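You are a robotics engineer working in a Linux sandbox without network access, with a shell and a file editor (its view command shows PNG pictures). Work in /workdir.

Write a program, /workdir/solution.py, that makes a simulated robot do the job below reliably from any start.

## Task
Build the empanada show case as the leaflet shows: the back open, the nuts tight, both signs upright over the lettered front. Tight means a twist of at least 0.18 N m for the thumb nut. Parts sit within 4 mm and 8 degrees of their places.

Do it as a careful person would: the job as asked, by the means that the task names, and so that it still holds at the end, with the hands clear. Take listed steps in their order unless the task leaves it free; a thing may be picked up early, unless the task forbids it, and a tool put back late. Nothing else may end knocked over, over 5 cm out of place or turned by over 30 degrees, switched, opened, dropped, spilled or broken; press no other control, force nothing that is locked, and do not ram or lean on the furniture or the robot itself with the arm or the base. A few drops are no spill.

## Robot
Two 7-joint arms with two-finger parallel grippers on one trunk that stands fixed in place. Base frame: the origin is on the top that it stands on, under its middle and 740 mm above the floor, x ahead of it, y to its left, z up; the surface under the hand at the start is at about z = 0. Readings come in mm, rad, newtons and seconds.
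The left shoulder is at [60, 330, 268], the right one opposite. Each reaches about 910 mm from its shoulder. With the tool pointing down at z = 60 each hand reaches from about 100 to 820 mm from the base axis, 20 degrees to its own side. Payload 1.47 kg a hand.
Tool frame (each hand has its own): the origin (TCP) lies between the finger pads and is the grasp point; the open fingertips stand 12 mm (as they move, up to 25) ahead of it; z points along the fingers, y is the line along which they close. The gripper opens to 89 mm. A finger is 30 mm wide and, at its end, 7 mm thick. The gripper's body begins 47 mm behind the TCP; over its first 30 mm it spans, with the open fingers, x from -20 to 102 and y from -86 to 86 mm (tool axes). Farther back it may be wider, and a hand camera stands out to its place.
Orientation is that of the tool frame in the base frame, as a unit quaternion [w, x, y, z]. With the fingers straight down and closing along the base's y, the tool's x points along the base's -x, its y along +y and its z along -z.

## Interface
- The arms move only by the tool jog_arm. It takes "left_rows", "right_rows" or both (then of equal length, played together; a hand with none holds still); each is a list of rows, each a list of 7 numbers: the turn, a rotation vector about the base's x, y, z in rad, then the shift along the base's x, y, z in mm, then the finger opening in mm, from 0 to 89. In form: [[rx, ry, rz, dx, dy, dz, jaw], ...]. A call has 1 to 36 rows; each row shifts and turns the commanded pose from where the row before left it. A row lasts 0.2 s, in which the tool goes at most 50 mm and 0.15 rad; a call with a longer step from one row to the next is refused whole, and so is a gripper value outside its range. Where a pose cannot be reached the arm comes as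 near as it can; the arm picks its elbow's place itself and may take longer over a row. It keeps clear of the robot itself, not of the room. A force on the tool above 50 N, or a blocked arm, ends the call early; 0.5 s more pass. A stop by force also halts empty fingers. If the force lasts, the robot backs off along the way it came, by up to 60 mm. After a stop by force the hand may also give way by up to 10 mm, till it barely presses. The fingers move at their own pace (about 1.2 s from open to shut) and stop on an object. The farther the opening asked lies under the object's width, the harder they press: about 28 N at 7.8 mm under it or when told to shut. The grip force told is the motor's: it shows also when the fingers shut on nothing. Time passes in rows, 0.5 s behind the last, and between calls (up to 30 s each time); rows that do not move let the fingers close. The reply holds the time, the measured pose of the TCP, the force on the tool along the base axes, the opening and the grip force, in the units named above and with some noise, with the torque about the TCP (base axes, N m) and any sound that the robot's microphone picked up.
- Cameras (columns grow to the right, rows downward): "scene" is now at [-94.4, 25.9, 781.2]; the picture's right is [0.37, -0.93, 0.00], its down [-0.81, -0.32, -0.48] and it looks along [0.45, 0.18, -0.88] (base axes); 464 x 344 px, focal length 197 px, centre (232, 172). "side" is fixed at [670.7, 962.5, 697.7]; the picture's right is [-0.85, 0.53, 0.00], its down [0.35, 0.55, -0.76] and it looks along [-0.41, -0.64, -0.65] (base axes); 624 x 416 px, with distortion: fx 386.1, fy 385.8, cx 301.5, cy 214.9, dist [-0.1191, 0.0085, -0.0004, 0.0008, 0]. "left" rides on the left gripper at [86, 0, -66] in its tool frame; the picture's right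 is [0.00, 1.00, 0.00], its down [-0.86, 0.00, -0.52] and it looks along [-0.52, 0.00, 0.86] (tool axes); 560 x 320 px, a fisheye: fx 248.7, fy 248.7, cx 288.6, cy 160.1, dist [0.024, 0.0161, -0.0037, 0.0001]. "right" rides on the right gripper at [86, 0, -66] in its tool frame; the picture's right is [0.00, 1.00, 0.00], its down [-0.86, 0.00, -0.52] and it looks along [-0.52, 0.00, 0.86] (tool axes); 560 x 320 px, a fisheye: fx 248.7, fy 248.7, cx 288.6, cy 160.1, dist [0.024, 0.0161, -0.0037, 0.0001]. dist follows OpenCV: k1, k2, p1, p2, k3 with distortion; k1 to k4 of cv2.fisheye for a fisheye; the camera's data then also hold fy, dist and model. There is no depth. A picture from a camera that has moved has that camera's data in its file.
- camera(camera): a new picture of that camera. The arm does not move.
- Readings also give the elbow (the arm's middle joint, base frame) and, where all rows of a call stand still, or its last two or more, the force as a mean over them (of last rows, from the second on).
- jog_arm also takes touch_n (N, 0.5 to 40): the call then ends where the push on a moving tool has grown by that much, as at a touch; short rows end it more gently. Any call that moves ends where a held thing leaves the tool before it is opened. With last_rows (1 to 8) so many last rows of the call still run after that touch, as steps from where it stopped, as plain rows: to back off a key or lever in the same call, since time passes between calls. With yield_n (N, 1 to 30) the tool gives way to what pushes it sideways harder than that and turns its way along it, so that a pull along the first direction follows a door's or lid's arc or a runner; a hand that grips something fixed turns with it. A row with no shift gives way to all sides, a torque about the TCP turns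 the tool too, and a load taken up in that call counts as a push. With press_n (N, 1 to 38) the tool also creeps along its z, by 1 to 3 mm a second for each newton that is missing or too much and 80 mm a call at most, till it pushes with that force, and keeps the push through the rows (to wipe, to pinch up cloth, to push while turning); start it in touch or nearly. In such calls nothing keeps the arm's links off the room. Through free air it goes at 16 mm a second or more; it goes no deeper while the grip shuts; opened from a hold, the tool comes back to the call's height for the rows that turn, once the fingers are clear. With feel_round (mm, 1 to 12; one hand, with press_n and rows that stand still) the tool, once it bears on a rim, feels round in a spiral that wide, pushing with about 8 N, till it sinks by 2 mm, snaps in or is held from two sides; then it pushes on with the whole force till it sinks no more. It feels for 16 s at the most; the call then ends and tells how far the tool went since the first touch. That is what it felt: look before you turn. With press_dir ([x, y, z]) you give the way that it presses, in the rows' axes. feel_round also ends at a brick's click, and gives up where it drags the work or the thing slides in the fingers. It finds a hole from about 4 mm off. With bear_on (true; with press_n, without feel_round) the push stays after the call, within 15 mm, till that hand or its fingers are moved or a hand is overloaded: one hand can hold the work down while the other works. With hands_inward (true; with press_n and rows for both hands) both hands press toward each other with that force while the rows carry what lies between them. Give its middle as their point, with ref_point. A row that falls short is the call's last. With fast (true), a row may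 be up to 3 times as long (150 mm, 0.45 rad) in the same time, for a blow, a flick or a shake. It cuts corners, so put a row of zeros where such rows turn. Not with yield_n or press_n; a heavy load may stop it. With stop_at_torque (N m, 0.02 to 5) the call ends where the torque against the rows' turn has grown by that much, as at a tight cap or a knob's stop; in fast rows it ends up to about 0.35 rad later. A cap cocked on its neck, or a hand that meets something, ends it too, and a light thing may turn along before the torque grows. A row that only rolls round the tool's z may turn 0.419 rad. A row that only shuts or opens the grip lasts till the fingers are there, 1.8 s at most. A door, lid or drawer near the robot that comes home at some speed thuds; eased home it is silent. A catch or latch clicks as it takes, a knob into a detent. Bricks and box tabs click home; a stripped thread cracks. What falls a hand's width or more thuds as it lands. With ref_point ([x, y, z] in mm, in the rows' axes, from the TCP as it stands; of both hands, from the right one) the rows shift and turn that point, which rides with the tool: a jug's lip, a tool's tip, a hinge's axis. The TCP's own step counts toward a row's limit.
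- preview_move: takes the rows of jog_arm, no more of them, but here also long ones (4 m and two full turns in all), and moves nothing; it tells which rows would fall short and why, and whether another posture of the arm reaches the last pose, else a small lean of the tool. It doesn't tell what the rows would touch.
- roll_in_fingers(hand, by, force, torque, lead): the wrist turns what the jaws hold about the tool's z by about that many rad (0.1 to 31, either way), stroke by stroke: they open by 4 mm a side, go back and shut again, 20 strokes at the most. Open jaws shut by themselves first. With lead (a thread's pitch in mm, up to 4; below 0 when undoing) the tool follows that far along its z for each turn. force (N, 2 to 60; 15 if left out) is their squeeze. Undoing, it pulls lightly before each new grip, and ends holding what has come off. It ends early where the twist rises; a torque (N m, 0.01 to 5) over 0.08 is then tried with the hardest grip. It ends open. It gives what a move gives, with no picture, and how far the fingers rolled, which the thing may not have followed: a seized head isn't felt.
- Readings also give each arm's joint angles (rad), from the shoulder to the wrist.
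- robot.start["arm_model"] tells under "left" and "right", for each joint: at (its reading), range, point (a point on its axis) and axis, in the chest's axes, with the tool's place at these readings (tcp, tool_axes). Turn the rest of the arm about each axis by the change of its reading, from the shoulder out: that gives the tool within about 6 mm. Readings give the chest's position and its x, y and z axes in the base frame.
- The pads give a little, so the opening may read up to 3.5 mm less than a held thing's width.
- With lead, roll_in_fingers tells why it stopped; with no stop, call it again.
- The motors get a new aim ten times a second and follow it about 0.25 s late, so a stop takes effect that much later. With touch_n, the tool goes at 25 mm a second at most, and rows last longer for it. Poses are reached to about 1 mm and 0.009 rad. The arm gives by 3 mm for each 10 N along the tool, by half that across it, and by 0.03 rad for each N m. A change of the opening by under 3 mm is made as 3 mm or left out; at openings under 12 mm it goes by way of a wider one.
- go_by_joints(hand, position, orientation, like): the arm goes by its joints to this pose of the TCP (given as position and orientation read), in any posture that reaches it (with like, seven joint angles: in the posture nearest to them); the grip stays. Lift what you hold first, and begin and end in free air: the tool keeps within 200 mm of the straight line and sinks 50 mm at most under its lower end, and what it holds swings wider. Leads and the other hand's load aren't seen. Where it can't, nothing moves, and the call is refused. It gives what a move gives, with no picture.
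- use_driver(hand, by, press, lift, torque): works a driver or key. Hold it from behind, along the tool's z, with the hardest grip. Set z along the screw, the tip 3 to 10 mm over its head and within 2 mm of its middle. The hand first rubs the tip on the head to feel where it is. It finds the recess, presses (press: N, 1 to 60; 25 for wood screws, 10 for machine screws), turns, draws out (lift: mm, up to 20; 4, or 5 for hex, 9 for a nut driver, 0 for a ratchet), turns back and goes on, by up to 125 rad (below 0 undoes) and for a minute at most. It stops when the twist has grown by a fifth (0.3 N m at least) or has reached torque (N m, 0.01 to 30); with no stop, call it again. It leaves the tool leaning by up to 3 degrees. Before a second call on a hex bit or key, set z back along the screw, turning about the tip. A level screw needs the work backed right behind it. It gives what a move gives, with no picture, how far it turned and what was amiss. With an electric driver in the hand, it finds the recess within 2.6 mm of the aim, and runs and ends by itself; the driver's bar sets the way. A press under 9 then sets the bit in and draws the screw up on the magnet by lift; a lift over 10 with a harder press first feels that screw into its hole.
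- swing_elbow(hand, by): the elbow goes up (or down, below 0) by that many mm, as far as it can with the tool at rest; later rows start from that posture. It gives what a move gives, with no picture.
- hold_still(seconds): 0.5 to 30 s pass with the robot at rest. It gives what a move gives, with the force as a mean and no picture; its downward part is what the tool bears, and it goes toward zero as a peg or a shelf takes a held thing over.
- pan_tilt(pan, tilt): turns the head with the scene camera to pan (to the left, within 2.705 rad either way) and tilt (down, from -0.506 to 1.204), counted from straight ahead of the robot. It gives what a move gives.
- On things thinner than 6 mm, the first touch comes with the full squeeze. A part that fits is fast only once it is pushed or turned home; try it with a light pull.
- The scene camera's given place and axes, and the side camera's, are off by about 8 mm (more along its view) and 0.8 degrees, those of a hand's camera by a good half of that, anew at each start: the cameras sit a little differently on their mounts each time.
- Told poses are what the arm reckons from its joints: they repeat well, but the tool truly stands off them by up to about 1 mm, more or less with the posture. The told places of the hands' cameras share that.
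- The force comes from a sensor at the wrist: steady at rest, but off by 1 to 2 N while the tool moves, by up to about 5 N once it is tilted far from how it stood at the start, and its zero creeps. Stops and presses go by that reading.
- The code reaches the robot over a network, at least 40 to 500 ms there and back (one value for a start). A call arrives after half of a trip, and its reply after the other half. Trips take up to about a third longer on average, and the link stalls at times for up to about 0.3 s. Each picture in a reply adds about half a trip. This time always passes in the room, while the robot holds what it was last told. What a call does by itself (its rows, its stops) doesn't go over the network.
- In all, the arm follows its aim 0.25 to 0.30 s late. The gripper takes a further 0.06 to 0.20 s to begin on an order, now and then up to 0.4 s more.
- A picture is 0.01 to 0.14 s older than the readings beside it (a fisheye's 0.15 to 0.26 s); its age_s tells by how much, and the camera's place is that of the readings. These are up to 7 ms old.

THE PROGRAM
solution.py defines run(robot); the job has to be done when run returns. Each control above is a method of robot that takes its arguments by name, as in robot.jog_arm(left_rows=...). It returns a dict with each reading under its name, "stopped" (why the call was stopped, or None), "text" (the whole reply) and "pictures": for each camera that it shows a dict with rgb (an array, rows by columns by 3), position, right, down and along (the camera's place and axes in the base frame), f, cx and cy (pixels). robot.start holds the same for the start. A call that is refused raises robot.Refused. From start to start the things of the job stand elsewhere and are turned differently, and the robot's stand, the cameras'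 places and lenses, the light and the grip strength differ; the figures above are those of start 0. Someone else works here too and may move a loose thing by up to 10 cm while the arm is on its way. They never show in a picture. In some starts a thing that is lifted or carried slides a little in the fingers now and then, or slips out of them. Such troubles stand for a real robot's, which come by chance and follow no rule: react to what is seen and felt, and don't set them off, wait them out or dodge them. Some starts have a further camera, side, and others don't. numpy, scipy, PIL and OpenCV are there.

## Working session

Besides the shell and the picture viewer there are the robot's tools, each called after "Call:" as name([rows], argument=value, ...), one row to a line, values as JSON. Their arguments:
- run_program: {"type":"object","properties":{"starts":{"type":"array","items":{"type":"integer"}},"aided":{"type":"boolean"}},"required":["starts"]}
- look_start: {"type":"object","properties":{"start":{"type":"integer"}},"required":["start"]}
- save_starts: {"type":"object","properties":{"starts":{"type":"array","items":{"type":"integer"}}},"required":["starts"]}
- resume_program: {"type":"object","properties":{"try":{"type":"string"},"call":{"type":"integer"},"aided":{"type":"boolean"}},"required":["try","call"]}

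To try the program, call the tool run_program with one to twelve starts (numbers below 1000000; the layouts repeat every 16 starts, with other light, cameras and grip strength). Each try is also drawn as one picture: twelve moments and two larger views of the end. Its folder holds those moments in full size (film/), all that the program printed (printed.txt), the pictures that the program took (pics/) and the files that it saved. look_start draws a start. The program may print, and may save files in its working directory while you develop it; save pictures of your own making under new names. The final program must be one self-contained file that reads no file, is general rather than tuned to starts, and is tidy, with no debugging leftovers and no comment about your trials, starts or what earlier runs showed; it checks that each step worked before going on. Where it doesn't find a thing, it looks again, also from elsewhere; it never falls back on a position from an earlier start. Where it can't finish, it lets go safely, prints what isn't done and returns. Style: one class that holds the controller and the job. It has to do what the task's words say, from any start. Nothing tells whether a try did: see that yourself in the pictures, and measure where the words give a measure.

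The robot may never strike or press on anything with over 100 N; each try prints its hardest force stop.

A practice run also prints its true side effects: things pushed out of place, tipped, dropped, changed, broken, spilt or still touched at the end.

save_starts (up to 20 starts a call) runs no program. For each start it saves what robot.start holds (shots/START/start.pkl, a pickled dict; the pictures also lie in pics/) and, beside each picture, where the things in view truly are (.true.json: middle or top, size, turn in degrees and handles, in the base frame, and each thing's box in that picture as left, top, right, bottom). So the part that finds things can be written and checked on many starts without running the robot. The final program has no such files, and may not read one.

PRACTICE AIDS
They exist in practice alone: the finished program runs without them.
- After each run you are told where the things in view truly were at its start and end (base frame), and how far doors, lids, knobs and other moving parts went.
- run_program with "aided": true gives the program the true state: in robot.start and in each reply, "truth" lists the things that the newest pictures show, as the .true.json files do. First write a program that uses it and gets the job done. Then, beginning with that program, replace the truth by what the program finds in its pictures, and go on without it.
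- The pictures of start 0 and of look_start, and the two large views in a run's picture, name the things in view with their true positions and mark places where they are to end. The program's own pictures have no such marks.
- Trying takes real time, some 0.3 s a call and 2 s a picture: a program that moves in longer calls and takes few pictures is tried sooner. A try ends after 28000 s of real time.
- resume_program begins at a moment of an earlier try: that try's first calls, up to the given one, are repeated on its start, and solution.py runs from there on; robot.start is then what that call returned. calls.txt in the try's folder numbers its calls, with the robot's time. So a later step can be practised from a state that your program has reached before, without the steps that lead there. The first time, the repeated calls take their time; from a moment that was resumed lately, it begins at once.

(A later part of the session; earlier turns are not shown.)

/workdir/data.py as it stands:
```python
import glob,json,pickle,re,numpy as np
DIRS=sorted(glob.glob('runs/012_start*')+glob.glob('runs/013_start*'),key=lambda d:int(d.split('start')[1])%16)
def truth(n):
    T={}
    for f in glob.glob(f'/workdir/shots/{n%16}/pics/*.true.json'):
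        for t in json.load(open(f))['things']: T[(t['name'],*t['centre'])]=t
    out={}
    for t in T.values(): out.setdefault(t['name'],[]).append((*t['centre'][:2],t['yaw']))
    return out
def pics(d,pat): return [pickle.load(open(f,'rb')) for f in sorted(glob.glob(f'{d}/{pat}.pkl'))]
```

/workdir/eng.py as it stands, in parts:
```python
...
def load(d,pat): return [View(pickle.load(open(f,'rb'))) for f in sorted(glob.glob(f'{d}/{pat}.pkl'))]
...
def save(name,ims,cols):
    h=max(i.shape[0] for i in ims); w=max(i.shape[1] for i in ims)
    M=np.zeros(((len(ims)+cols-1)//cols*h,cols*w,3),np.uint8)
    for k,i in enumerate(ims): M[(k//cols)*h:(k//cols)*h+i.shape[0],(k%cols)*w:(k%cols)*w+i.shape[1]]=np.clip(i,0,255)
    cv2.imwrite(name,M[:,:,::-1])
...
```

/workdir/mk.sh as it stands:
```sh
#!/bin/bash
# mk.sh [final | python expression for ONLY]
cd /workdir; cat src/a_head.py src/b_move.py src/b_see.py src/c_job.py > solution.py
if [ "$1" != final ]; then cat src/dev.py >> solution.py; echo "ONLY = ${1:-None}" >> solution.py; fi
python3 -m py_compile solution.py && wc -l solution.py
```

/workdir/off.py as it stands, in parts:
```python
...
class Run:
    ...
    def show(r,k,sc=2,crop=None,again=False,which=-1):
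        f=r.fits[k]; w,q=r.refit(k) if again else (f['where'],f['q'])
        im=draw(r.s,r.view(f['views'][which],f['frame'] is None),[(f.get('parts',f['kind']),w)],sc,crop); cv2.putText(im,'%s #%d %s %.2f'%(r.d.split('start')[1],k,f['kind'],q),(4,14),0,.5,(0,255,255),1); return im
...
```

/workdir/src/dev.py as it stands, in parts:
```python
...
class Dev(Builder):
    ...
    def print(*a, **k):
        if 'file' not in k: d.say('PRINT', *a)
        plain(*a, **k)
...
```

```bash
cd /workdir && cat src/b_see.py src/dev.py; cat lg; cat off.py
```

```text
    # ---------------------------------------------------------------- pictures

    def develop(self, picture, tool, opening):
        """Turns a picture into a view: white balanced, with the fingers masked out."""
        axes = Rotation.from_matrix(np.array([picture[k] for k in ('right', 'down', 'along')], float).T)
        view = SimpleNamespace(told=pose(*picture['position']), tool=tool, lens=picture, tints=None)
        view.told[:3, :3] = axes.as_matrix()
        rgb = picture['rgb'].astype(np.float32)
        rows, columns = np.indices(rgb.shape[:2])
        view.free = (np.hypot(columns - picture['cx'], rows - picture['cy']) < 1.08 * picture['f']).astype(np.uint8)
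        view.free[:3] = view.free[-3:] = view.free[:, :3] = view.free[:, -3:] = 0
        tip, gap = fingertip(opening) + 1, opening / 2 - 1
        for side in (1, -1):
            for depths, thickness in (((tip - 16, tip), 10), ((tip - 45, tip - 10), 18), ((-60, tip - 38), 46)):
                self.hide(view, at(tool, block((-17, gap, depths[0]), (17, gap + thickness, depths[1]), 9) * [1, side, 1]))
        if self.white is None:
            pixels = rgb[view.free > 0][::7]
            level = pixels.max(1)
            self.white = np.median(pixels[(level > np.median(level)) & (pixels.min(1) > 0.65 * level)], 0)
        view.rgb = rgb * (160 / self.white).astype(np.float32)
        return view

    def hide(self, view, points):
        hull = cv2.convexHull(np.round(self.project(view, points)).astype(np.int32))
        cv2.fillConvexPoly(view.free, hull, 0)

    def project(self, view, points):
        camera = view.told @ self.mount
        local = (points - camera[:3, 3]) @ camera[:3, :3]
        radius = np.hypot(local[..., 0], local[..., 1]) + 1e-9
        angle, lens = np.arctan2(radius, local[..., 2]), view.lens
        scale = angle * np.polyval([*lens['dist'][::-1], 1], angle ** 2) / radius
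        return local[..., :2] * scale[..., None] * [lens['f'], lens['fy']] + [lens['cx'], lens['cy']]

    @staticmethod
    def sample(image, pixels):
        return cv2.remap(image, pixels.astype(np.float32), None, cv2.INTER_LINEAR)

    @staticmethod
    def tints(view):
        """How much each pixel looks like each of the things' colours, from 0 to 1."""
        if view.tints is None:
            r, g, b = np.log(cv2.GaussianBlur(view.rgb, (0, 0), 0.7) + 10).transpose(2, 0, 1)
            warm, hue, light = ramp(r - b, 0.14, 0.34), r - 2 * g + b, np.exp(g) / 170
            red, yellow = ramp(hue, 0.4, 0.6), ramp(r - b, 0.08, 0.25) * ramp(hue, -0.08, -0.25)
            view.tints = {'warm': warm, 'red': red, 'yellow': yellow, 'wood': warm * (1 - red) * (1 - yellow),
                          'dark': (1 - warm) * ramp(light, 0.75, 0.5), 'cream': ramp(g - b, 0, 0.05), 'ring': g}
        return view.tints

    # ---------------------------------------------------------------- finding things roughly

    def chart(self, views, names, plan, height):
        """Tints on a level plane, averaged over the views that show each spot."""
        points = np.dstack([plan, np.full(plan.shape[:2], height)])
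        totals, weight = dict.fromkeys(names, 0), 0.05
        for view in views:
            pixels, sight = self.project(view, points), view.told[:3, 3] - points
            seen = self.sample(view.free, pixels) * sight[..., 2] ** 2 / (sight ** 2).sum(2)
            weight += seen
            for name in names:
                value = self.sample(self.tints(view)[name], pixels)
                if name == 'ring':  # the edges' strength and doubled direction
                    slope = cv2.Sobel(value, -1, 1, 0) + 1j * cv2.Sobel(value, -1, 0, 1)
                    value = slope ** 2 / (abs(slope) ** 2 + 0.02)
                totals[name] += seen * value
        return {name: total / weight for name, total in totals.items()}

    def spot(self, kind, views, taken, count=1, area=TABLE, floor=0):
        """The best places for a kind of thing in an area, as (score, pose), outside the taken things."""
        cell = 1.5 if kind in ROUND else 4
        plan = np.dstack(np.meshgrid(*(np.arange(low, high, cell) for low, high in zip(*area))))
        rows, layers = stencil(kind), []
        charts = {height: self.chart(views, {row[0] for row in rows if row[1] == height}, plan, floor + height)
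                  for height in {row[1] for row in rows}}
        for tint, height, weight, points in rows:
            chart, points = charts[height][tint], points @ [1, 1j] / cell
            if tint == 'ring':
                doubled = weight * points ** 2 / abs(points) ** 2
                layers += [(chart.real, doubled.real, points), (chart.imag, doubled.imag, points)]
            else:
                layers.append((chart, np.full(len(points), weight), points))
        half = int(max(abs(points).max() for _, _, points in layers)) + 2
        size = 2 * half + 1
        best, best_yaw = np.full(plan.shape[:2], -1.0), np.zeros(plan.shape[:2])
        for yaw in [0] if kind in ROUND else range(0, 360 if kind == 'roof' else 180, 4):
            score = 0
            for chart, weights, points in layers:
                turned = np.round(points * np.exp(1j * np.radians(yaw)) + half * (1 + 1j))
                kernel = np.bincount((turned.imag * size + turned.real).astype(int), weights, size ** 2) / len(points)
                score += cv2.filter2D(np.float32(chart), -1, kernel.reshape(size, size), borderType=cv2.BORDER_CONSTANT)
            best_yaw[score > best], best = yaw, np.maximum(best, score)
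        found = []
        while len(found) < count:
            for other, where in taken:
                local = (plan - where[:2, 3]) @ where[:2, :2]
                best[(abs(local) < np.add(SIZE[other][:2], 0.6 * SIZE[kind][1])).all(2)] = -1
            index = np.unravel_index(best.argmax(), best.shape)
            found.append((best[index], pose(*plan[index], floor, yaw=best_yaw[index])))
            taken = [(kind, found[-1][1])]
        return found

    # ---------------------------------------------------------------- fitting edges

    def probe(self, view, parts, where, reach):
        """The edges of a thing in a view, with the contrast found along each one's normal.

        The thing is given by its kind, or as a list of (kind, pose) of its parts.
        """
        eye = (view.told @ self.mount)[:3, 3]
        edges = np.vstack([moved(place, outline(kind, at(inv(where @ place), eye)))
                           for kind, place in ([(parts, pose())] if isinstance(parts, str) else parts)])
        points = at(where, edges[:, :3])
        pixels = self.project(view, points)
        along = self.project(view, at(where, edges[:, :3] + 0.3 * edges[:, 3:6])) - pixels
        along /= norm(along, axis=1)[:, None] + 1e-9
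        normal = along[:, ::-1] * [1, -1]
        steps = np.arange(-2 * reach - 2, 2 * reach + 3) / 2
        path = pixels[:, None] + steps[:, None] * normal[:, None]
        colour = sum(self.sample(view.rgb, path + k * along[:, None]) for k in (-1, 0, 1)) / 3
        slope = (colour[:, 4:] + colour[:, 3:-1] - colour[:, 1:-3] - colour[:, :-4]) / 3
        contrast = np.where(edges[:, 6:].any(1)[:, None], np.einsum('ijk,ik->ij', slope, edges[:, 6:]),
                            norm(slope, axis=2) / 1.7) * self.sample(view.free, path[:, 2:-2])
        seen = self.sample(view.free, pixels[None])[0] > 0
        return SimpleNamespace(view=view, points=points[seen], pixels=pixels[seen], normal=normal[seen],
                               contrast=contrast[seen], steps=steps[2:-2])

    @staticmethod
    def peaks(probe):
        """For each edge, the offset in pixels to the clearest contrast near it, and whether there is one."""
        value, steps = probe.contrast, probe.steps
        crest = (value[:, 1:-1] >= value[:, :-2]) & (value[:, 1:-1] >= value[:, 2:])
        index = (value[:, 1:-1] * crest * np.exp(-0.6 * (steps[1:-1] / steps[-1]) ** 2)).argmax(1) + 1
        before, top, after = (value[np.arange(len(value)), index + k] for k in (-1, 0, 1))
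        offset = steps[index] + 0.25 * np.clip((before - after) / np.minimum(before - 2 * top + after, -1e-6), -1, 1)
        return offset, (top >= np.maximum(before, after)) & (top > 3)

    def slopes(self, probe, moves):
        """How far each edge shifts along its normal, in pixels, under each of some small moves."""
        return np.array([((self.project(probe.view, at(move, probe.points)) - probe.pixels) * probe.normal).sum(1)
                         for move in moves]).T

    @staticmethod
    def solve(slopes, offsets, stiffness, drift):
        """A least-squares step that gives little weight to stray edges; stiffness holds back the drift."""
        step = np.zeros(slopes.shape[1])
        for spread in (1.5, 0.8, 0.5, 0.5):
            weighted = slopes.T / (1 + ((offsets - slopes @ step) / spread) ** 2)
            step = np.linalg.solve(weighted @ slopes + np.diag(stiffness), weighted @ offsets - stiffness * drift)
        return step

    def fit(self, parts, guess, views, doubt, frame=None):
        """Refines a pose that may be off by doubt (x, y, z, roll, pitch, yaw in the frame's axes).

        Returns the pose and the share of the visible edges that the pictures bear out.
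        """
        frame = guess if frame is None else frame
        free = np.flatnonzero(doubt)
        axes, doubt, change = np.eye(6)[free], np.array(doubt, float)[free], np.zeros(len(free))
        moves = [frame @ pose(*axis / 10) @ inv(frame) for axis in axes]
        for search in (1, 0.25, 0, 0, 0):
            where = frame @ pose(*change @ axes) @ inv(frame) @ guess
            probes = [self.probe(view, parts, where, 40 if search else 2) for view in views]
            if sum(len(probe.points) for probe in probes) < 12:
                return guess, 0.0
            slopes = 10 * np.vstack([self.slopes(probe, moves) for probe in probes])
            if search:
                pixels = search * doubt * np.percentile(abs(slopes), 90, axis=0)
                counts = np.clip(np.ceil(pixels / 0.8), 1, 11).astype(int)
                trials = block(-counts, counts, 1) * search * doubt / counts
                value = np.vstack([probe.contrast for probe in probes]).clip(0)
                value = cv2.GaussianBlur(value / (value + 10), (21, 1), max(0.5, (pixels / counts).max()))
                cells = np.clip(2 * trials @ slopes.T + 80.5, 0, 160).astype(int)
                score = value[np.arange(len(value)), cells].mean(1)
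                change += trials[(score - 0.01 * norm((change + trials) / doubt, axis=1)).argmax()]
            else:
                offsets, found = map(np.concatenate, zip(*map(self.peaks, probes)))
                change += self.solve(slopes[found], offsets[found], 1 / doubt ** 2, change)
        return frame @ pose(*change @ axes) @ inv(frame) @ guess, np.mean(found & (abs(offsets) < 1))

    def align_camera(self, views, base):
        """Finds how the hand's camera sits on its mount from views all round the base; returns the base's pose."""
        small = [pose(*axis / 10) for axis in np.eye(6)]
        drift = np.zeros(9 + 3 * len(views))
        stiffness = np.r_[np.full(9, 0.01), np.full(3 * len(views), 10.0)]
        wobble = drift[9:].reshape(-1, 3)  # the arm stands a little differently in each view
        for reach in (9, 7, 5, 3, 2, 2, 2):
            rows, offsets = [], []
            for k, view in enumerate(views):
                probe = self.probe(view, self.landmarks(), pose(*wobble[k]) @ base, reach)
                offset, found = self.peaks(probe)
                camera = view.told @ self.mount
                row = np.zeros((len(offset), len(drift)))
                row[:, :6] = self.slopes(probe, [camera @ inv(move) @ inv(camera) for move in small])
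                row[:, 6:9] = self.slopes(probe, [base @ small[i] @ inv(base) for i in (0, 1, 5)])
                row[:, 9 + 3 * k:12 + 3 * k] = self.slopes(probe, small[:3])
                rows.append(10 * row[found])
                offsets.append(offset[found])
            step = self.solve(np.vstack(rows), np.concatenate(offsets), stiffness, drift)
            drift += step
            self.mount = self.mount @ pose(*step[:6])
            base = base @ pose(step[6], step[7], yaw=step[8])
        return base


# ======================================================================== development wrapper
import pickle, time, traceback
np.set_printoptions(precision=1, suppress=True, linewidth=250)
NAMES = {'roof': 'show case roof', 'tray': 'warming tray', 'tea light': 'tea light', 'nut': 'thumb nut', 'post': 'slotted post',
         'base': 'show case base', 'black sign': 'black flavour sign', 'yellow sign': 'yellow flavour sign',
         'long pane': 'long pane', 'short pane': 'short pane'}


class Dev(Builder):
    def __init__(s, robot):
        s.log = open('log.txt', 'w'); s.views = []; s.fits = []; s.truth = []; s.known = {}; s.quiet = 0
        super().__init__(robot)

    def say(s, *a):
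        print('%6.1f' % s.reading['time'], *a, file=s.log, flush=True)

    def call(s, control, **k):
        try: r = super().call(control, **k)
        except s.robot.Refused as e:
            s.say('REFUSED', control, e, k.get('position')); raise
        extra = [l for l in r['text'].split('\n') if not l.startswith(('left_', 'right_', 'chest', 'time', 'head', 'stops so far', 'every row', 'left joints allow', 'right joints allow'))]
        extra = [l.split('; the commanded')[0].replace('the force on the tool changed by as much as was asked', 'TOUCH').replace(' (left hand)', '') for l in extra]
        if r.get('truth') is not None:
            s.truth = r['truth']['things'] if isinstance(r['truth'], dict) else r['truth']
        if control not in ('camera', 'hold_still', 'preview_move') or (extra and control != 'camera'):
            rows = k.get(s.hand + '_rows', [])
            opts = {a: b for a, b in k.items() if a not in ('left_rows', 'right_rows', 'position', 'orientation', 'like', 'hand')}
            t = s.tool(); p = s.polar(t)
            loc = '' if s.case is None or apart(t, s.case) > 150 else 'case%s' % at(inv(s.case), t[:3, 3])[:2]
            s.say('  ', control[:4], len(rows) or '', opts or '', t[:3, 3], loc, 'tw%.0f' % p[3], 'j3 %.2f' % s.read('joint angles')[2], 'w', s.read('width'),
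                  'F', np.array(s.read('ft_force')), 'T', s.read('torque'), *extra)
        return r

    def look(s):
        v = super().look(); v.index = len(s.views)
        cv2.imwrite('v%03d.png' % v.index, v.lens['rgb'][:, :, ::-1])
        s.views.append(dict(lens={k: x for k, x in v.lens.items() if k != 'rgb'}, tool=v.tool, width=s.read('width'), truth=s.truth, time=s.reading['time'],
                            held=s.held and (s.held.kind, s.hold)))
        if s.held:
            k = s.held.kind; T = [t for t in s.truth if t['name'] == NAMES[k]]
            h = max(b[4] for b in bulk(k)) / 2; c = at(v.tool @ s.hold, [0, 0, h])
            if T:
                t = min(T, key=lambda t: norm(np.array(t['centre']) - c))
                s.say('   truth in hand', (np.array(t['centre']) - c) @ v.tool[:3, :3], 'tilt', t['tilt'])
        return v

    def fit(s, kind, guess, views, doubt, frame=None):
        w, q = super().fit(kind, guess, views, doubt, frame)
        parts = kind; kind = kind if isinstance(kind, str) else 'base' if guess is s.case else kind[0][0]
        s.fits.append(dict(parts=parts, kind=kind, guess=guess, views=[v.index for v in views], doubt=doubt, frame=frame, where=w, q=q, mount=s.mount, white=s.white))
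        f = guess if frame is None else frame
        d = difference(inv(f) @ guess, inv(f) @ w); e = ''
        T = [t for v in views for t in s.views[v.index]['truth'] if t['name'] == NAMES.get(kind)]
        if T and frame is None:
            t = min(T, key=lambda t: norm(t['centre'][:2] - w[:2, 3])); m = 15 if kind in ROUND else 90
            e = 'vs truth %s %.1f z%.0f tilt %s' % (w[:2, 3] - t['centre'][:2], 0 if kind in ROUND else (heading(w) - t['yaw'] + m / 2) % m - m / 2, t['foot_top_z'][0], t['tilt'])
        if len(views) == 1 or kind in RACKS or kind == 'base' or kind.endswith('pane'): s.say(' fit#%d' % (len(s.fits) - 1), kind, 'v%d' % views[-1].index, 'q%.2f' % q, w[:2, 3], 'd', d[np.flatnonzero(doubt)], 'HELD' if frame is not None else '', e)
        return w, q

    def spot(s, kind, *a, **k):
        r = super().spot(kind, *a, **k); s.say(' spot', kind, *['%.2f%s' % (q, w[:2, 3]) for q, w in r]); return r

    def build_in(s, kind, place, method):
        s.say('=====', kind, place[:2, 3]); super().build_in(kind, place, method)

    def steps(s):
        T = s.robot.start.get('truth') or []; T = T['things'] if isinstance(T, dict) else T
        n = [{(400, 195): 0, (408, 194): 1, (390, 235): 2, (374, 225): 3, (388, 212): 4, (413, 204): 5, (376, 225): 6, (392, 220): 7, (414, 203): 8, (399, 227): 9, (390, 171): 10, (358, 229): 11, (404, 237): 12, (369, 212): 13, (396, 210): 14, (399, 220): 15}.get(tuple(map(int, t['centre'][:2]))) for t in T if t['name'] == 'show case base']
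        only = ONLY(n[0]) if callable(ONLY) else ONLY
        return [step for k, step in enumerate(super().steps()) if only is None or k in only]


def run(robot):
    global print
    d = Dev(robot); plain = print
    def print(*a, **k):
        if 'file' not in k: d.say('PRINT', *a)
        plain(*a, **k)
    try: d.run()
    except Exception: print(traceback.format_exc(limit=-2)[-400:])
    d.say('END'); plain('end', d.reading['time'], [t.kind for t in d.built][-1:])
    pickle.dump((d.views, d.fits), open('log.pkl', 'wb'))
#!/bin/bash
sed -e 's/left joints allow a turn about the tool.s z of: \[[^]]*\]//; s/  */ /g; s/\[ /[/g; s/j3 [-0-9.]* //' "$@"
import os; os.environ["OPENBLAS_NUM_THREADS"]="1"
import sys,time; sys.path.insert(0,'/workdir')
exec(''.join(open('/workdir/src/%s.py'%n).read() for n in ('a_head','b_move','b_see','c_job')))
from data import *
from eng import save
np.set_printoptions(precision=2,suppress=True,linewidth=220)
START=pickle.load(open('/workdir/shots/0/start.pkl','rb'))
def mk(): return Builder(SimpleNamespace(start=START))
def dv(s,p):
    T=pose(*p['tool'][0]); T[:3,:3]=p['tool'][1]; return s.develop(p,T,p['width'])
def six(T): return np.r_[T[:3,3],np.degrees(Rotation.from_matrix(T[:3,:3]).as_rotvec())]
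def xyw(T): return np.r_[T[:2,3],heading(T)]
def draw(s,v,items,sc=2,crop=None):
    im=cv2.resize(np.clip(v.rgb*(0.7+0.4*v.free[...,None]),0,255).astype(np.uint8),None,fx=sc,fy=sc,interpolation=cv2.INTER_CUBIC); c=np.array(im.shape[1::-1])/2
    for kind,T in items:
        p=s.probe(v,kind,T,2)
        if not len(p.points): continue
        o,f=s.peaks(p); c=((p.pixels.min(0)+p.pixels.max(0))/2+.5)*sc
        for u,oo,ff in zip(p.pixels,o,f): cv2.circle(im,tuple(int(round(a)) for a in (u+.5)*sc-.5),1,(0,255,0) if ff and abs(oo)<1 else (255,0,255),-1)
    if crop: im=cv2.getRectSubPix(im,(crop,crop),tuple(map(float,c)))
    return im[::-1,::-1].copy()
class Run:
    def __init__(r,d):
        r.d=glob.glob('/workdir/runs/'+d)[0]; r.views,r.fits=pickle.load(open(r.d+'/log.pkl','rb')); r.s=mk(); r.s.mount=r.fits[-1]['mount']; r.s.white=r.fits[-1]['white']
    def view(r,i,mask=False):
        m=r.views[i]; v=r.s.develop(dict(m['lens'],rgb=cv2.imread(r.d+'/v%03d.png'%i)[:,:,::-1]),m['tool'],m['width']); v.index=i
        if mask and m['held']: r.s.mask_held(v,*m['held'])
        return v
    def refit(r,k,**o):
        f={**r.fits[k],**o}; return r.s.fit(f.get('parts',f['kind']),f['guess'],[r.view(i,f['frame'] is None) for i in f['views']],f['doubt'],f['frame'])
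    def show(r,k,sc=2,crop=None,again=False,which=-1):
        f=r.fits[k]; w,q=r.refit(k) if again else (f['where'],f['q'])
        im=draw(r.s,r.view(f['views'][which],f['frame'] is None),[(f.get('parts',f['kind']),w)],sc,crop); cv2.putText(im,'%s #%d %s %.2f'%(r.d.split('start')[1],k,f['kind'],q),(4,14),0,.5,(0,255,255),1); return im
def terr(r,f,w):
    from types import SimpleNamespace as N
    NAMES = {'roof': 'show case roof', 'tray': 'warming tray', 'tea light': 'tea light', 'nut': 'thumb nut', 'post': 'slotted post','base': 'show case base', 'black sign': 'black flavour sign', 'yellow sign': 'yellow flavour sign','long pane': 'long pane', 'short pane': 'short pane'}
    T=[t for i in f['views'] for t in r.views[i]['truth'] if t['name']==NAMES.get(f['kind'])]
    if not T: return None
    t=min(T,key=lambda t:norm(t['centre'][:2]-w[:2,3])); return np.r_[w[:2,3]-t['centre'][:2],(heading(w)-t['yaw']+45)%90-45]
def resid(r,k,w=None):
    f=r.fits[k]; w=r.refit(k)[0] if w is None else w; out=[]
    for i in f['views']:
        p=r.s.probe(r.view(i,f['frame'] is None),f.get('parts',f['kind']),w,3); o,fo=r.s.peaks(p)
        if len(o): out.append(np.c_[at(inv(w),p.points),o,fo,p.contrast.max(1),norm(p.points-p.view.told[:3,3],axis=1)/250])
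    return np.vstack(out)
```

```bash
cd /workdir && git add -A src mk.sh >/dev/null 2>&1; git commit -qm wip; ls runs | tail -12; ./lg runs/015_start1/log.txt | sed -n '/===== short pane/,$p' | cut -c1-260
```

```text
013_start30
013_start31
014_start0
014_start1
014_start2
014_start3
015_start1
015_start11
015_start2
015_start4
015_start5
015_start6
 241.6 ===== short pane [-102. 0.]
 244.4 go_b [206.3 499.2 314.7] tw62 w 41.5 F [-0.2 0.2 0.2] T [-0.02, -0.03, 0.01]
 246.8 jog_ 4 [263.3 569.9 235.6] tw61 w 23.5 F [-0.2 0.1 0.2] T [-0.01, -0.04, 0.01]
 247.8 fit#69 short pane v27 q0.68 [208.1 496.4] d [3. 1.4 0.5] vs truth [1.1 -2.6] 0.9 z8 tilt 0
 249.3 jog_ 3 [207.8 496.6 170.3] tw63 w 23.5 F [-0.4 0.3 0.1] T [-0.05, -0.05, 0.01]
 250.1 jog_ 1 [207.8 496.3 166.1] tw63 w 23.5 F [-0.4 0.2 0.3] T [-0.04, -0.06, 0.01]
 253.0 jog_ 11 {'touch_n': 5} [208.2 496.4 112.9] tw63 w 23.5 F [-0.3 0.2 0.2] T [-0.02, -0.06, 0.02]
 254.4 jog_ 1 [208.2 496.4 112.8] tw63 w 4.1 F [-0.2 0.3 0.3] T [-0.03, -0.07, 0.02]
 255.9 jog_ 4 [207.9 496.2 134.9] tw63 w 4.1 F [-0.4 0. -0.5] T [-0.01, -0.07, 0.01]
 257.5 jog_ 5 [207.8 496.6 314.6] tw63 w 4.1 F [-0.3 0.2 -0.5] T [-0.03, -0.04, 0.01]
 261.6 jog_ 17 [403.8 294.9 315.3] case[-102.1 -0.3] tw8 w 4.1 F [-0.4 0.2 -0.4] T [-0.03, -0.06, 0.01]
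 262.8 truth in hand [2.3 -0.1 -0. ] tilt 0
 262.8 fit#70 base v28 q0.81 [408.1 193.7] d [-0.7 0.7 -0.1] vs truth [0.1 -0.3] -0.2 z0 tilt 0
 264.1 jog_ 2 [404.5 295.9 272.1] case[-102.3 -0.3] tw8 w 4.1 F [-0.4 0.2 -0.3] T [-0.03, -0.06, 0.01]
 265.1 jog_ 2 [398.2 288.8 275.3] case[-95.4 -6.9] tw9 w 4.1 F [-0.4 0.2 -0.3] T [-0.03, -0.04, 0.01]
 267.7 jog_ 10 {'touch_n': 2} [398.7 288.3 255.3] case[-94.9 -6.4] tw9 w 4.1 F [-0.4 0. 0.5] T [0.0, 0.01, 0.01] stopped in row 10: TOUCH
 268.6 jog_ 1 [397.7 288.6 258.1] case[-95.2 -7.4] tw9 w 4.1 F [-0.3 0.1 -0.4] T [0.0, -0.04, 0.01]
 269.5 jog_ 1 [398.6 295.3 257.8] case[-101.9 -6.3] tw8 w 4.1 F [-0.2 0.1 -0.6] T [-0.01, -0.04, 0.01]
 270.9 jog_ 4 {'touch_n': 2} [398.8 295. 254.9] case[-101.6 -6.1] tw8 w 4.1 F [-0.6 0.1 0.4] T [-0.02, -0.07, 0.01] stopped in row 4: TOUCH
 271.8 jog_ 1 [398.3 294.2 258. ] case[-100.8 -6.6] tw8 w 4.1 F [-0.3 0. -0.3] T [0.0, -0.03, 0.0]
 273.2 jog_ 4 {'touch_n': 2} [398.3 294.1 250.8] case[-100.7 -6.6] tw8 w 4.1 F [-0.2 0.2 -0.4] T [-0.03, -0.05, 0.01]
 274.6 jog_ 7 {'touch_n': 2} [397.3 293.8 251.1] case[-100.4 -7.6] tw8 w 4.1 F [1.2 -0.1 -0.2] T [-0.04, -0.17, 0.02] stopped in row 4: TOUCH
 275.5 jog_ 1 [397.5 293.8 250.9] case[-100.4 -7.4] tw8 w 4.1 F [0.8 0.1 -0.1] T [-0.03, -0.13, 0.01]
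 277.5 jog_ 10 {'touch_n': 2.5} [401.3 294.2 249.5] case[-100.7 -3.6] tw8 w 4.1 F [1.4 -0.3 0.2] T [-0.06, -0.26, 0.02] stopped in row 7: TOUCH
 278.6 jog_ 2 [398.4 294.4 250.9] case[-101. -6.5] tw9 w 4.1 F [2.4 0.6 -0.4] T [0.04, -0.27, -0.01]
 280.5 jog_ 10 {'touch_n': 2.5} [401.3 294.6 249.6] case[-101.1 -3.6] tw9 w 4.1 F [2.1 -0.1 0.1] T [-0.03, -0.24, 0.02] stopped in row 6: TOUCH
 281.9 jog_ 3 [397.8 292.9 250.7] case[-99.5 -7.1] tw7 w 4.1 F [-0.2 0.1 -0.4] T [0.03, -0.04, 0.0]
 283.7 jog_ 10 {'touch_n': 2.5} [401.4 293. 250.2] case[-99.5 -3.5] tw7 w 4.1 F [-0.8 -0.1 2. ] T [-0.05, -0.12, -0.02] stopped in row 6: TOUCH
 285.1 jog_ 3 [396.6 294.9 250.9] case[-101.5 -8.3] tw9 w 4.1 F [-0.2 0.3 -0.4] T [-0.02, -0.02, 0.0]
 286.9 jog_ 10 {'touch_n': 2.5} [401.1 295.3 250.4] case[-101.8 -3.8] tw9 w 4.1 F [0.1 -0.1 1.6] T [-0.05, -0.19, -0.01] stopped in row 6: TOUCH
 288.3 jog_ 3 [397.6 292.7 251. ] case[-99.3 -7.3] tw7 w 4.1 F [-0.3 0.1 -0.4] T [0.0, -0.05, 0.0]
 290.1 jog_ 10 {'touch_n': 2.5} [400.4 292.3 250.9] case[-98.8 -4.6] tw7 w 4.1 F [-0.2 0.3 2.6] T [-0.03, -0.18, 0.01] stopped in row 6: TOUCH
 290.1 PRINT short pane: the pane found no second slot
 290.1 PRINT Traceback (most recent call last):
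 File "solution.py", line 959, in build_in
 method(place)
 ~~~~~~^^^^^^^
 File "solution.py", line 906, in set_pane
 raise Trouble('the pane found no second slot')
<run_path>.Trouble: the pane found no second slot

 290.1 ENDbash: git: command not found
```

```bash
cd /workdir && ./lg runs/015_start4/log.txt | sed -n '/===== .* pane/,$p' | cut -c1-260
```

```text
 243.8 ===== short pane [-102. 0.]
 246.6 go_b [173.4 494. 315.5] tw62 w 41.6 F [0.2 0. 0. ] T [0.01, 0.03, 0.01]
 248.2 jog_ 4 [224. 570.6 236.1] tw61 w 23.7 F [0.1 -0.1 0.1] T [0.02, 0.0, 0.0]
 249.2 fit#69 short pane v27 q0.79 [175.3 491.9] d [3.5 0.4 0.4] vs truth [1.3 -2.1] 1.4 z8 tilt 0
 250.6 jog_ 3 [175.3 491.5 171. ] tw63 w 23.7 F [0.2 0. 0.1] T [0.02, 0.01, 0.0]
 251.4 jog_ 1 [175.5 491.8 165.6] tw63 w 23.7 F [0.2 -0.1 0.2] T [0.0, 0.03, 0.0]
 254.3 jog_ 11 {'touch_n': 5} [175.4 491.5 112.9] tw63 w 23.7 F [0. -0.1 0. ] T [0.04, 0.0, 0.01]
 255.7 jog_ 1 [175.4 491.5 112.9] tw63 w 4.0 F [0.5 0.2 0. ] T [0.05, -0.02, -0.05]
 257.1 jog_ 4 [175. 491.3 134.9] tw63 w 4.0 F [0.2 0.1 -0.7] T [0.0, 0.03, -0.01]
 258.8 jog_ 5 [175.8 491.4 315.5] tw63 w 4.0 F [0. 0. -0.7] T [0.0, 0.0, -0.01]
 262.9 jog_ 17 [370.6 312.5 315.2] case[-101.9 0.2] tw14 w 4.0 F [0.1 0.3 -0.7] T [-0.03, 0.04, 0.0]
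 264.0 truth in hand [2.2 0.4 0.1] tilt 0
 264.0 fit#70 base v28 q0.80 [388.8 212.2] d [-0. 0. -0.2] vs truth [0.8 0.2] 0.2 z0 tilt 0
 265.4 jog_ 2 [371.2 312.3 272. ] case[-101.6 0.3] tw14 w 4.0 F [0.1 0.1 -0.5] T [0.0, 0.01, 0.0]
 266.4 jog_ 2 [365.5 304.2 275.9] case[-94.6 -6.7] tw15 w 4.0 F [0.2 0.1 -0.8] T [-0.01, 0.03, 0.0]
 268.9 jog_ 10 {'touch_n': 2} [365.7 304.2 255.2] case[-94.6 -6.5] tw15 w 4.0 F [0.1 0.1 -0.7] T [0.0, 0.01, 0.01] stopped in row 10: TOUCH
 269.9 jog_ 1 [365.8 304.6 258. ] case[-95. -6.3] tw15 w 4.0 F [0.1 0.1 -0.8] T [0.0, 0.01, -0.01]
 270.7 jog_ 1 [364.6 310.6 257.7] case[-101.1 -6.5] tw14 w 4.0 F [-0.8 -0.6 -0.8] T [-0.03, 0.12, -0.03]
 272.0 jog_ 4 {'touch_n': 2} [364.5 310.7 255.5] case[-101.2 -6.5] tw14 w 4.0 F [-0.7 -0.2 -0.2] T [0.01, 0.06, 0.0] stopped in row 4: TOUCH
 272.9 jog_ 1 [364.8 309.9 258.2] case[-100.4 -6.4] tw14 w 4.0 F [-0.6 -0.1 -0.7] T [0.0, 0.1, -0.01]
 274.1 jog_ 4 {'touch_n': 2} [364.5 310. 255.6] case[-100.5 -6.7] tw14 w 4.0 F [-0.3 0. -0.1] T [-0.02, 0.04, 0.0] stopped in row 3: TOUCH
 275.0 jog_ 1 [364.5 312.2 258.1] case[-102.7 -6.3] tw14 w 4.0 F [-0.8 -0.4 -1. ] T [-0.01, 0.07, -0.02]
 276.3 jog_ 4 {'touch_n': 2} [364.5 312.2 255.6] case[-102.7 -6.3] tw14 w 4.0 F [-1.1 -0.2 0. ] T [0.0, 0.08, -0.01] stopped in row 4: TOUCH
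 277.3 jog_ 1 [365.5 308.1 257.9] case[-98.5 -6. ] tw14 w 4.0 F [-1.1 -0.3 -0.7] T [-0.04, 0.05, -0.01]
 278.6 jog_ 4 {'touch_n': 2} [365.3 308. 255.5] case[-98.4 -6.2] tw15 w 4.0 F [-0.5 -0.3 -0.1] T [0.03, 0.01, -0.01] stopped in row 4: TOUCH
 279.5 jog_ 1 [364.4 314.3 258. ] case[-104.8 -6. ] tw13 w 4.0 F [-1. -0.2 -0.7] T [0.01, 0.06, 0.0]
 280.8 jog_ 4 {'touch_n': 2} [364.1 314.2 255.4] case[-104.7 -6.3] tw13 w 4.0 F [-0.7 0.3 0. ] T [0.03, -0.02, 0.01] stopped in row 4: TOUCH
 280.8 PRINT short pane: the pane found no slot
 280.8 PRINT Traceback (most recent call last):
 File "solution.py", line 959, in build_in
 method(place)
 ~~~~~~^^^^^^^
 File "solution.py", line 898, in set_pane
 raise Trouble('the pane found no slot')
<run_path>.Trouble: the pane found no slot

 280.8 END
```

```bash
cd /workdir && ls runs/015_start4 runs/015_start4/film | head -80; cat show.py; cat > t.py <<'E'
from off import *
ims=[]
for d in ('015_start1','015_start4'):
    r=Run(d); ims.append(r.show(69,2)); ims.append(r.show(70,2))
save('v/a.png',ims,2)
E
python3 t.py
```

```text
runs/015_start4:
calls.txt
film
film.png
log.pkl
log.txt
pics
printed.txt
solution.py
v000.png
v001.png
v002.png
v003.png
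v004.png
v005.png
v006.png
v007.png
v008.png
v009.png
v010.png
v011.png
v012.png
v013.png
v014.png
v015.png
v016.png
v017.png
v018.png
v019.png
v020.png
v021.png
v022.png
v023.png
v024.png
v025.png
v026.png
v027.png
v028.png

runs/015_start4/film:
00_0s.png
01_22s.png
02_41s.png
03_82s.png
04_94s.png
05_120s.png
06_133s.png
07_165s.png
08_185s.png
09_216s.png
10_240s.png
11_281s.png
import sys,cv2,numpy as np
# show.py out cols scale files...   (hand pictures are turned upright)
out,cols,sc=sys.argv[1],int(sys.argv[2]),float(sys.argv[3])
ims=[]
for f in sys.argv[4:]:
    i=cv2.imread(f)
    if i.shape[:2]==(320,560): i=i[::-1,::-1]
    i=cv2.resize(i,None,fx=sc,fy=sc,interpolation=cv2.INTER_CUBIC)
    cv2.putText(i,f.split('/')[-1][:-4],(5,16),0,0.55,(0,255,255),1)
    ims.append(i)
h=max(i.shape[0] for i in ims); w=max(i.shape[1] for i in ims)
M=np.zeros(((len(ims)+cols-1)//cols*h,cols*w,3),np.uint8)
for k,i in enumerate(ims): M[(k//cols)*h:(k//cols)*h+i.shape[0],(k%cols)*w:(k%cols)*w+i.shape[1]]=i
cv2.imwrite(out,M)
```

View /workdir/v/a.png

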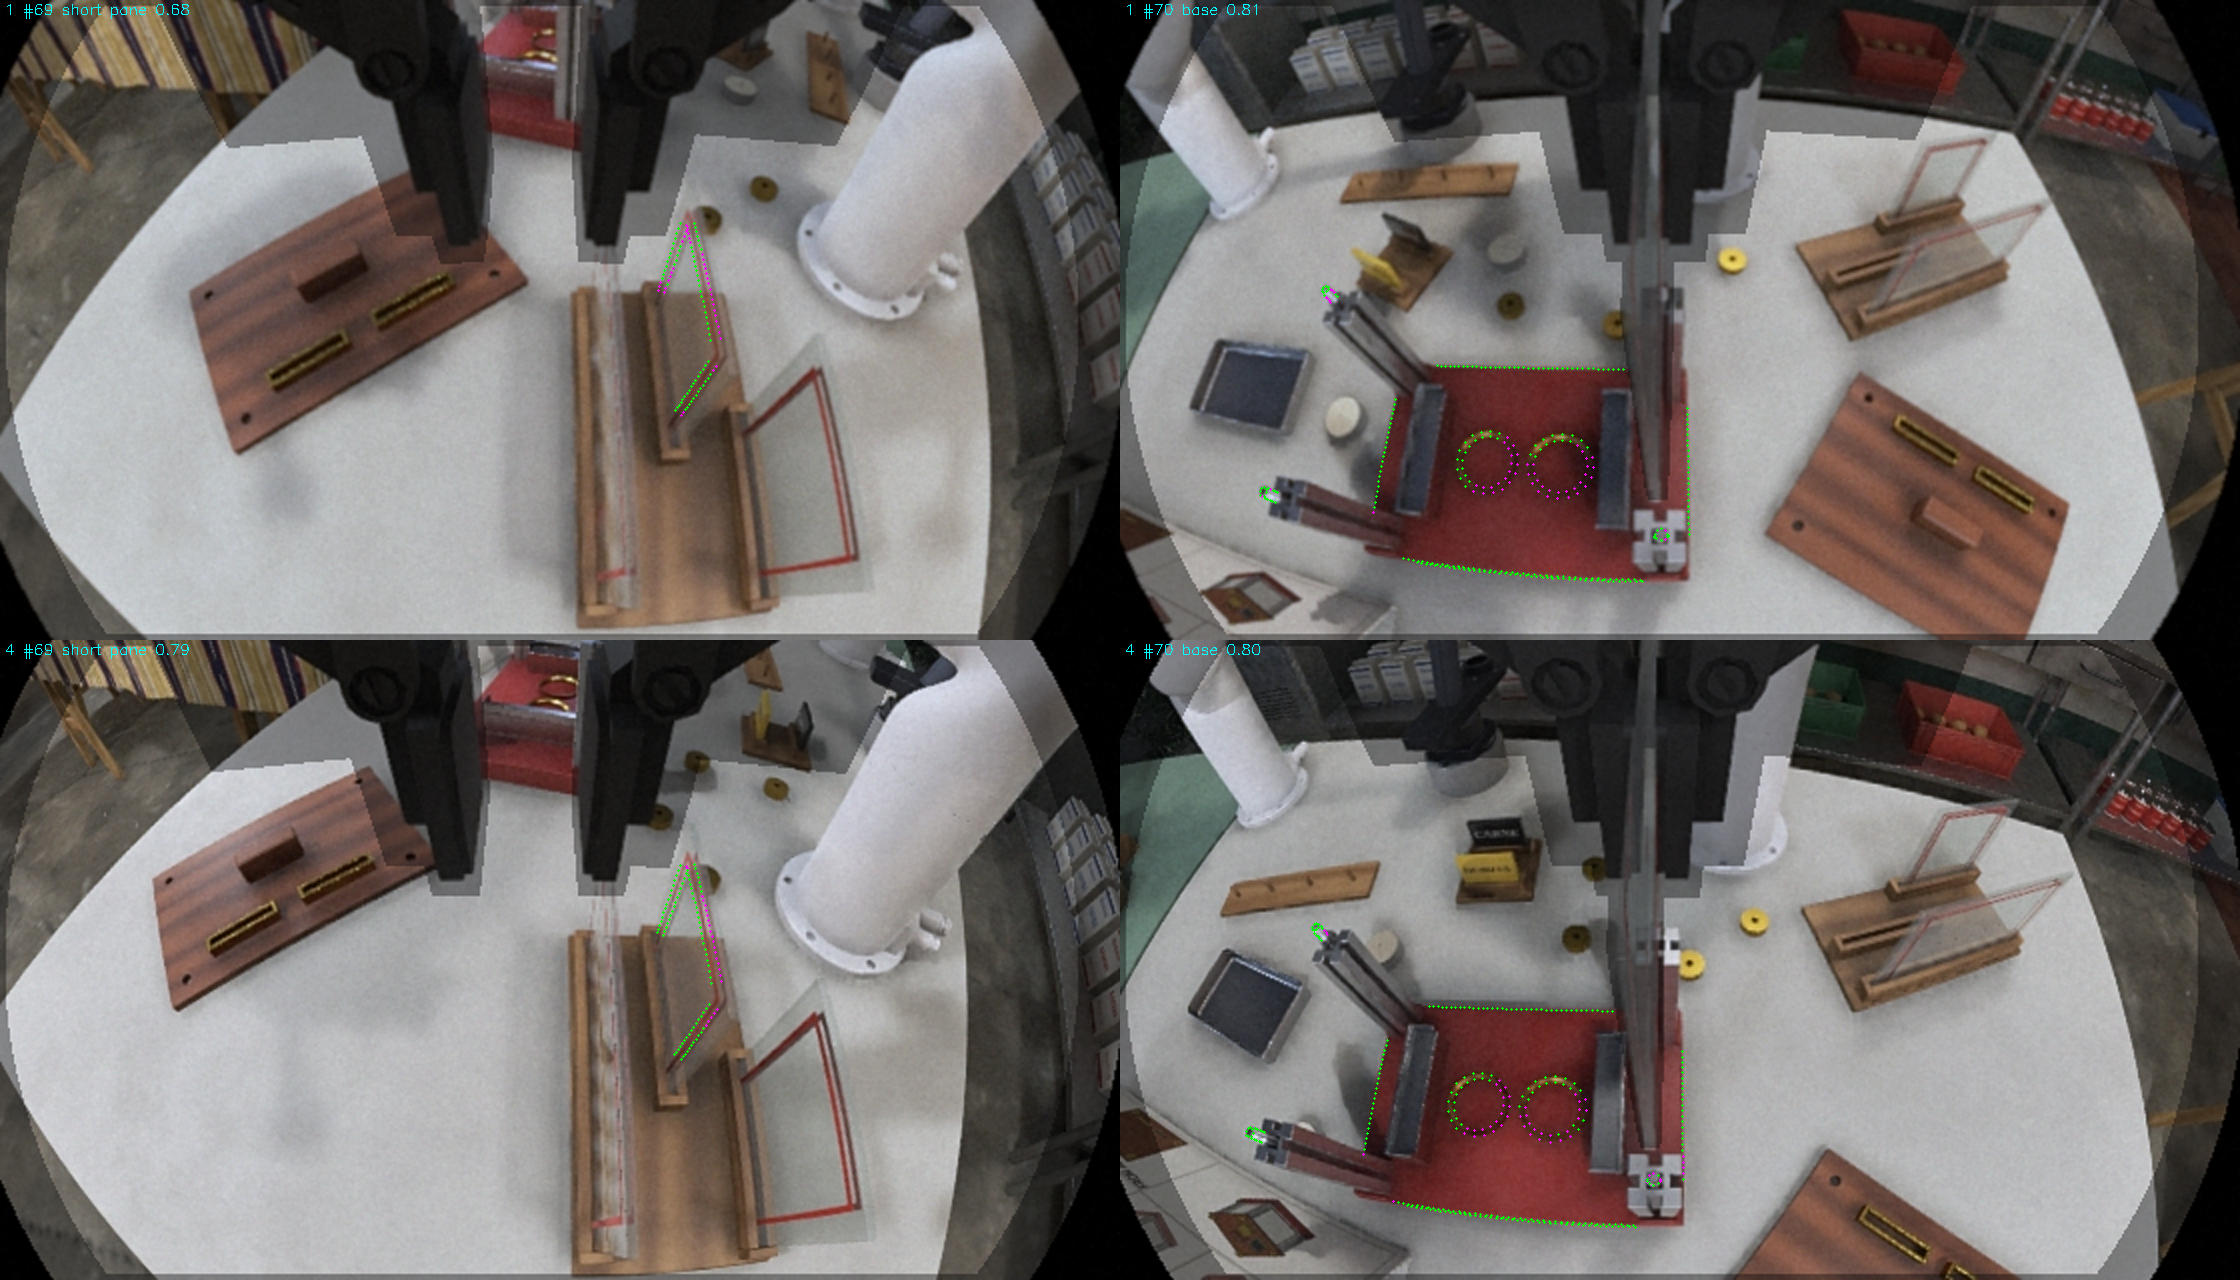

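```bash
cd /workdir && ./lg runs/015_start4/log.txt | grep -E "=====|fit#.* (post|short pane|long pane|pane rack)" | cut -c1-200; cat runs/015_start4/printed.txt | tail -30 | cut -c1-300; python3 - <<'E'
import pickle
v,f=pickle.load(open('/workdir/runs/015_start4/log.pkl','rb'))
for t in v[-1]['truth']:
    if 'post' in t['name'] or 'base' in t['name'] or 'pane' in t['name']: print(t)
E
```

```text
 59.0 fit#1 pane rack v6 q0.40 [155.2 534.8] d [2.9 -0.5 0.4] 
 59.0 fit#2 pane rack v6 q0.52 [155. 535.1] d [-3.2 0.5 0.6] 
 59.0 fit#3 pane rack v6 q0.09 [579.7 -190.5] d [2.3 -7.5 0.1] 
 59.0 fit#4 pane rack v6 q0.09 [576.4 -196.2] d [3.7 4.8 -1.4] 
 59.0 fit#5 pane rack v6 q0.06 [217.6 -144. ] d [-0. 2.4 -1.6] 
 59.0 fit#6 pane rack v6 q0.05 [218.1 -145.8] d [1.8 -1.8 -1.7] 
 59.0 fit#7 post rack v6 q0.66 [218.8 -148.9] d [-3.5 6.2 0.6] 
 59.0 fit#8 post rack v6 q0.66 [218.8 -148.9] d [3.5 -6.2 0.6] 
 59.0 fit#9 post rack v6 q0.26 [544.2 -198.3] d [1.7 -0.3 0.4] 
 59.0 fit#10 post rack v6 q0.26 [544.2 -198.3] d [-1.7 0.3 0.4] 
 59.0 fit#11 post rack v6 q0.26 [166.5 33.6] d [-1.8 2.1 0.3] 
 59.0 fit#12 post rack v6 q0.26 [166.5 33.6] d [1.8 -2.1 0.3] 
 59.0 fit#32 long pane v6 q0.39 [198.9 556.2] d [0.7 3.7 0.6] vs truth [3.9 2.2] 1.2 z8 tilt 0
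 59.0 fit#33 short pane v6 q0.29 [173.4 494.9] d [-0.8 -1.6 0.4] vs truth [-0.6 0.9] 0.9 z8 tilt 0
 59.0 fit#34 short pane v6 q0.42 [92.6 555.6] d [-1.3 -1.7 -0.2] vs truth [-1.4 1.6] 0.4 z8 tilt 0
 59.0 ===== post [102. -62.]
 86.1 fit#41 post v11 q0.99 [195.6 -62. ] d [-0.2 0.4 -0.9] vs truth [0.6 0. ] -1.4 z8 tilt 0
 90.1 fit#42 post v12 q0.87 [195.2 -61.3] d [0.8 0.3 0.3] vs truth [0.2 0.7] -1.1 z8 tilt 0
 103.4 fit#43 post v13 q0.68 [346.9 100.4] d [-4.5] HELD 
 103.4 fit#44 post v13 q0.68 [345.4 100.1] d [1.5 -0.3 0.5] HELD 
 120.6 fit#47 post v14 q0.95 [346.2 101.1] d [-0.2 0.2 0.8] vs truth [0.2 0.1] 0.4 z27 tilt 0
 120.6 ===== post [102. 62.]
 125.9 fit#48 post v15 q1.00 [210.7 -119.9] d [0.1 0.5 -0.3] vs truth [0.7 0.1] -0.6 z8 tilt 0
 129.4 fit#49 post v16 q0.90 [210.2 -119.5] d [0.5 0.3 0.1] vs truth [0.2 0.5] -0.6 z8 tilt 0
 144.8 fit#50 post v17 q0.78 [468.6 122.5] d [-4.3] HELD 
 144.8 fit#51 post v17 q0.86 [468.3 124.2] d [1.8 -0.2 0.7] HELD 
 161.8 fit#54 post v18 q0.86 [467.9 123.9] d [-0.7 0.3 -0.7] vs truth [0.9 0.9] -1.4 z27 tilt 0
 161.8 ===== post [-102. 62.]
 166.6 fit#55 post v19 q1.00 [225.9 -177.9] d [0.4 0.4 -1. ] vs truth [0.9 0.1] -1.0 z8 tilt 0
 169.3 fit#56 post v20 q0.94 [225.3 -177.1] d [0.9 0.4 0.3] vs truth [0.3 0.9] -0.7 z8 tilt 0
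 184.6 fit#57 post v21 q0.86 [431.8 323.8] d [-3.5] HELD 
 184.6 fit#58 post v21 q0.87 [431.4 326.1] d [2.3 -0.2 1. ] HELD 
 206.0 fit#61 post v22 q0.91 [430.4 323.5] d [0.3 -1. -0.1] vs truth [0.4 0.5] 0.1 z27 tilt 0
 206.0 ===== post [-102. -62.]
 209.5 fit#62 post v23 q0.92 [241.1 -236.4] d [0. -0. 0.8] vs truth [1.1 -0.4] 0.0 z8 tilt 0
 212.3 fit#63 post v24 q0.91 [240.7 -236.1] d [0.4 0.3 -0.1] vs truth [0.7 -0.1] -0.1 z8 tilt 0
 226.6 fit#64 post v25 q0.87 [309.7 301.8] d [-4.2] HELD 
 226.6 fit#65 post v25 q0.85 [309.3 303.9] d [2.2 -0.4 0.7] HELD 
 243.8 fit#68 post v26 q0.87 [309.9 302. ] d [-0.5 0.6 0.2] vs truth [0.9 -0. ] 0.6 z27 tilt 0
 243.8 ===== short pane [-102. 0.]
 249.2 fit#69 short pane v27 q0.79 [175.3 491.9] d [3.5 0.4 0.4] vs truth [1.3 -2.1] 1.4 z8 tilt 0
short pane: the pane found no slot
Traceback (most recent call last):
  File "solution.py", line 959, in build_in
    method(place)
    ~~~~~~^^^^^^^
  File "solution.py", line 898, in set_pane
    raise Trouble('the pane found no slot')
<run_path>.Trouble: the pane found no slot

end 280.8 ['post']
{'name': 'show case base', 'centre': [388.0, 212.0, 84.0], 'size': [240.0, 160.0, 167.0], 'yaw': -80.0, 'tilt': 0, 'foot_top_z': [0.0, 167.0]}
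{'name': 'slotted post', 'centre': [346.0, 101.0, 87.0], 'size': [24.0, 24.0, 120.0], 'yaw': -169.0, 'tilt': 0, 'foot_top_z': [27.0, 147.0]}
{'name': 'slotted post', 'centre': [467.0, 123.0, 87.0], 'size': [24.0, 24.0, 120.0], 'yaw': 101.0, 'tilt': 0, 'foot_top_z': [27.0, 147.0]}
{'name': 'slotted post', 'centre': [430.0, 323.0, 87.0], 'size': [24.0, 24.0, 120.0], 'yaw': 100.0, 'tilt': 0, 'foot_top_z': [27.0, 147.0]}
{'name': 'slotted post', 'centre': [309.0, 302.0, 87.0], 'size': [24.0, 24.0, 120.0], 'yaw': 10.0, 'tilt': 0, 'foot_top_z': [27.0, 147.0]}
{'name': 'long pane', 'centre': [194.0, 554.0, 67.0], 'size': [189.0, 4.0, 118.0], 'yaw': -64.0, 'tilt': 0, 'foot_top_z': [8.0, 126.0]}
{'name': 'short pane', 'centre': [373.0, 312.0, 269.0], 'size': [109.0, 4.0, 118.0], 'yaw': -170.0, 'tilt': 0, 'foot_top_z': [210.0, 328.0]}
{'name': 'short pane', 'centre': [94.0, 554.0, 67.0], 'size': [109.0, 4.0, 118.0], 'yaw': -64.0, 'tilt': 0, 'foot_top_z': [8.0, 126.0]}
```

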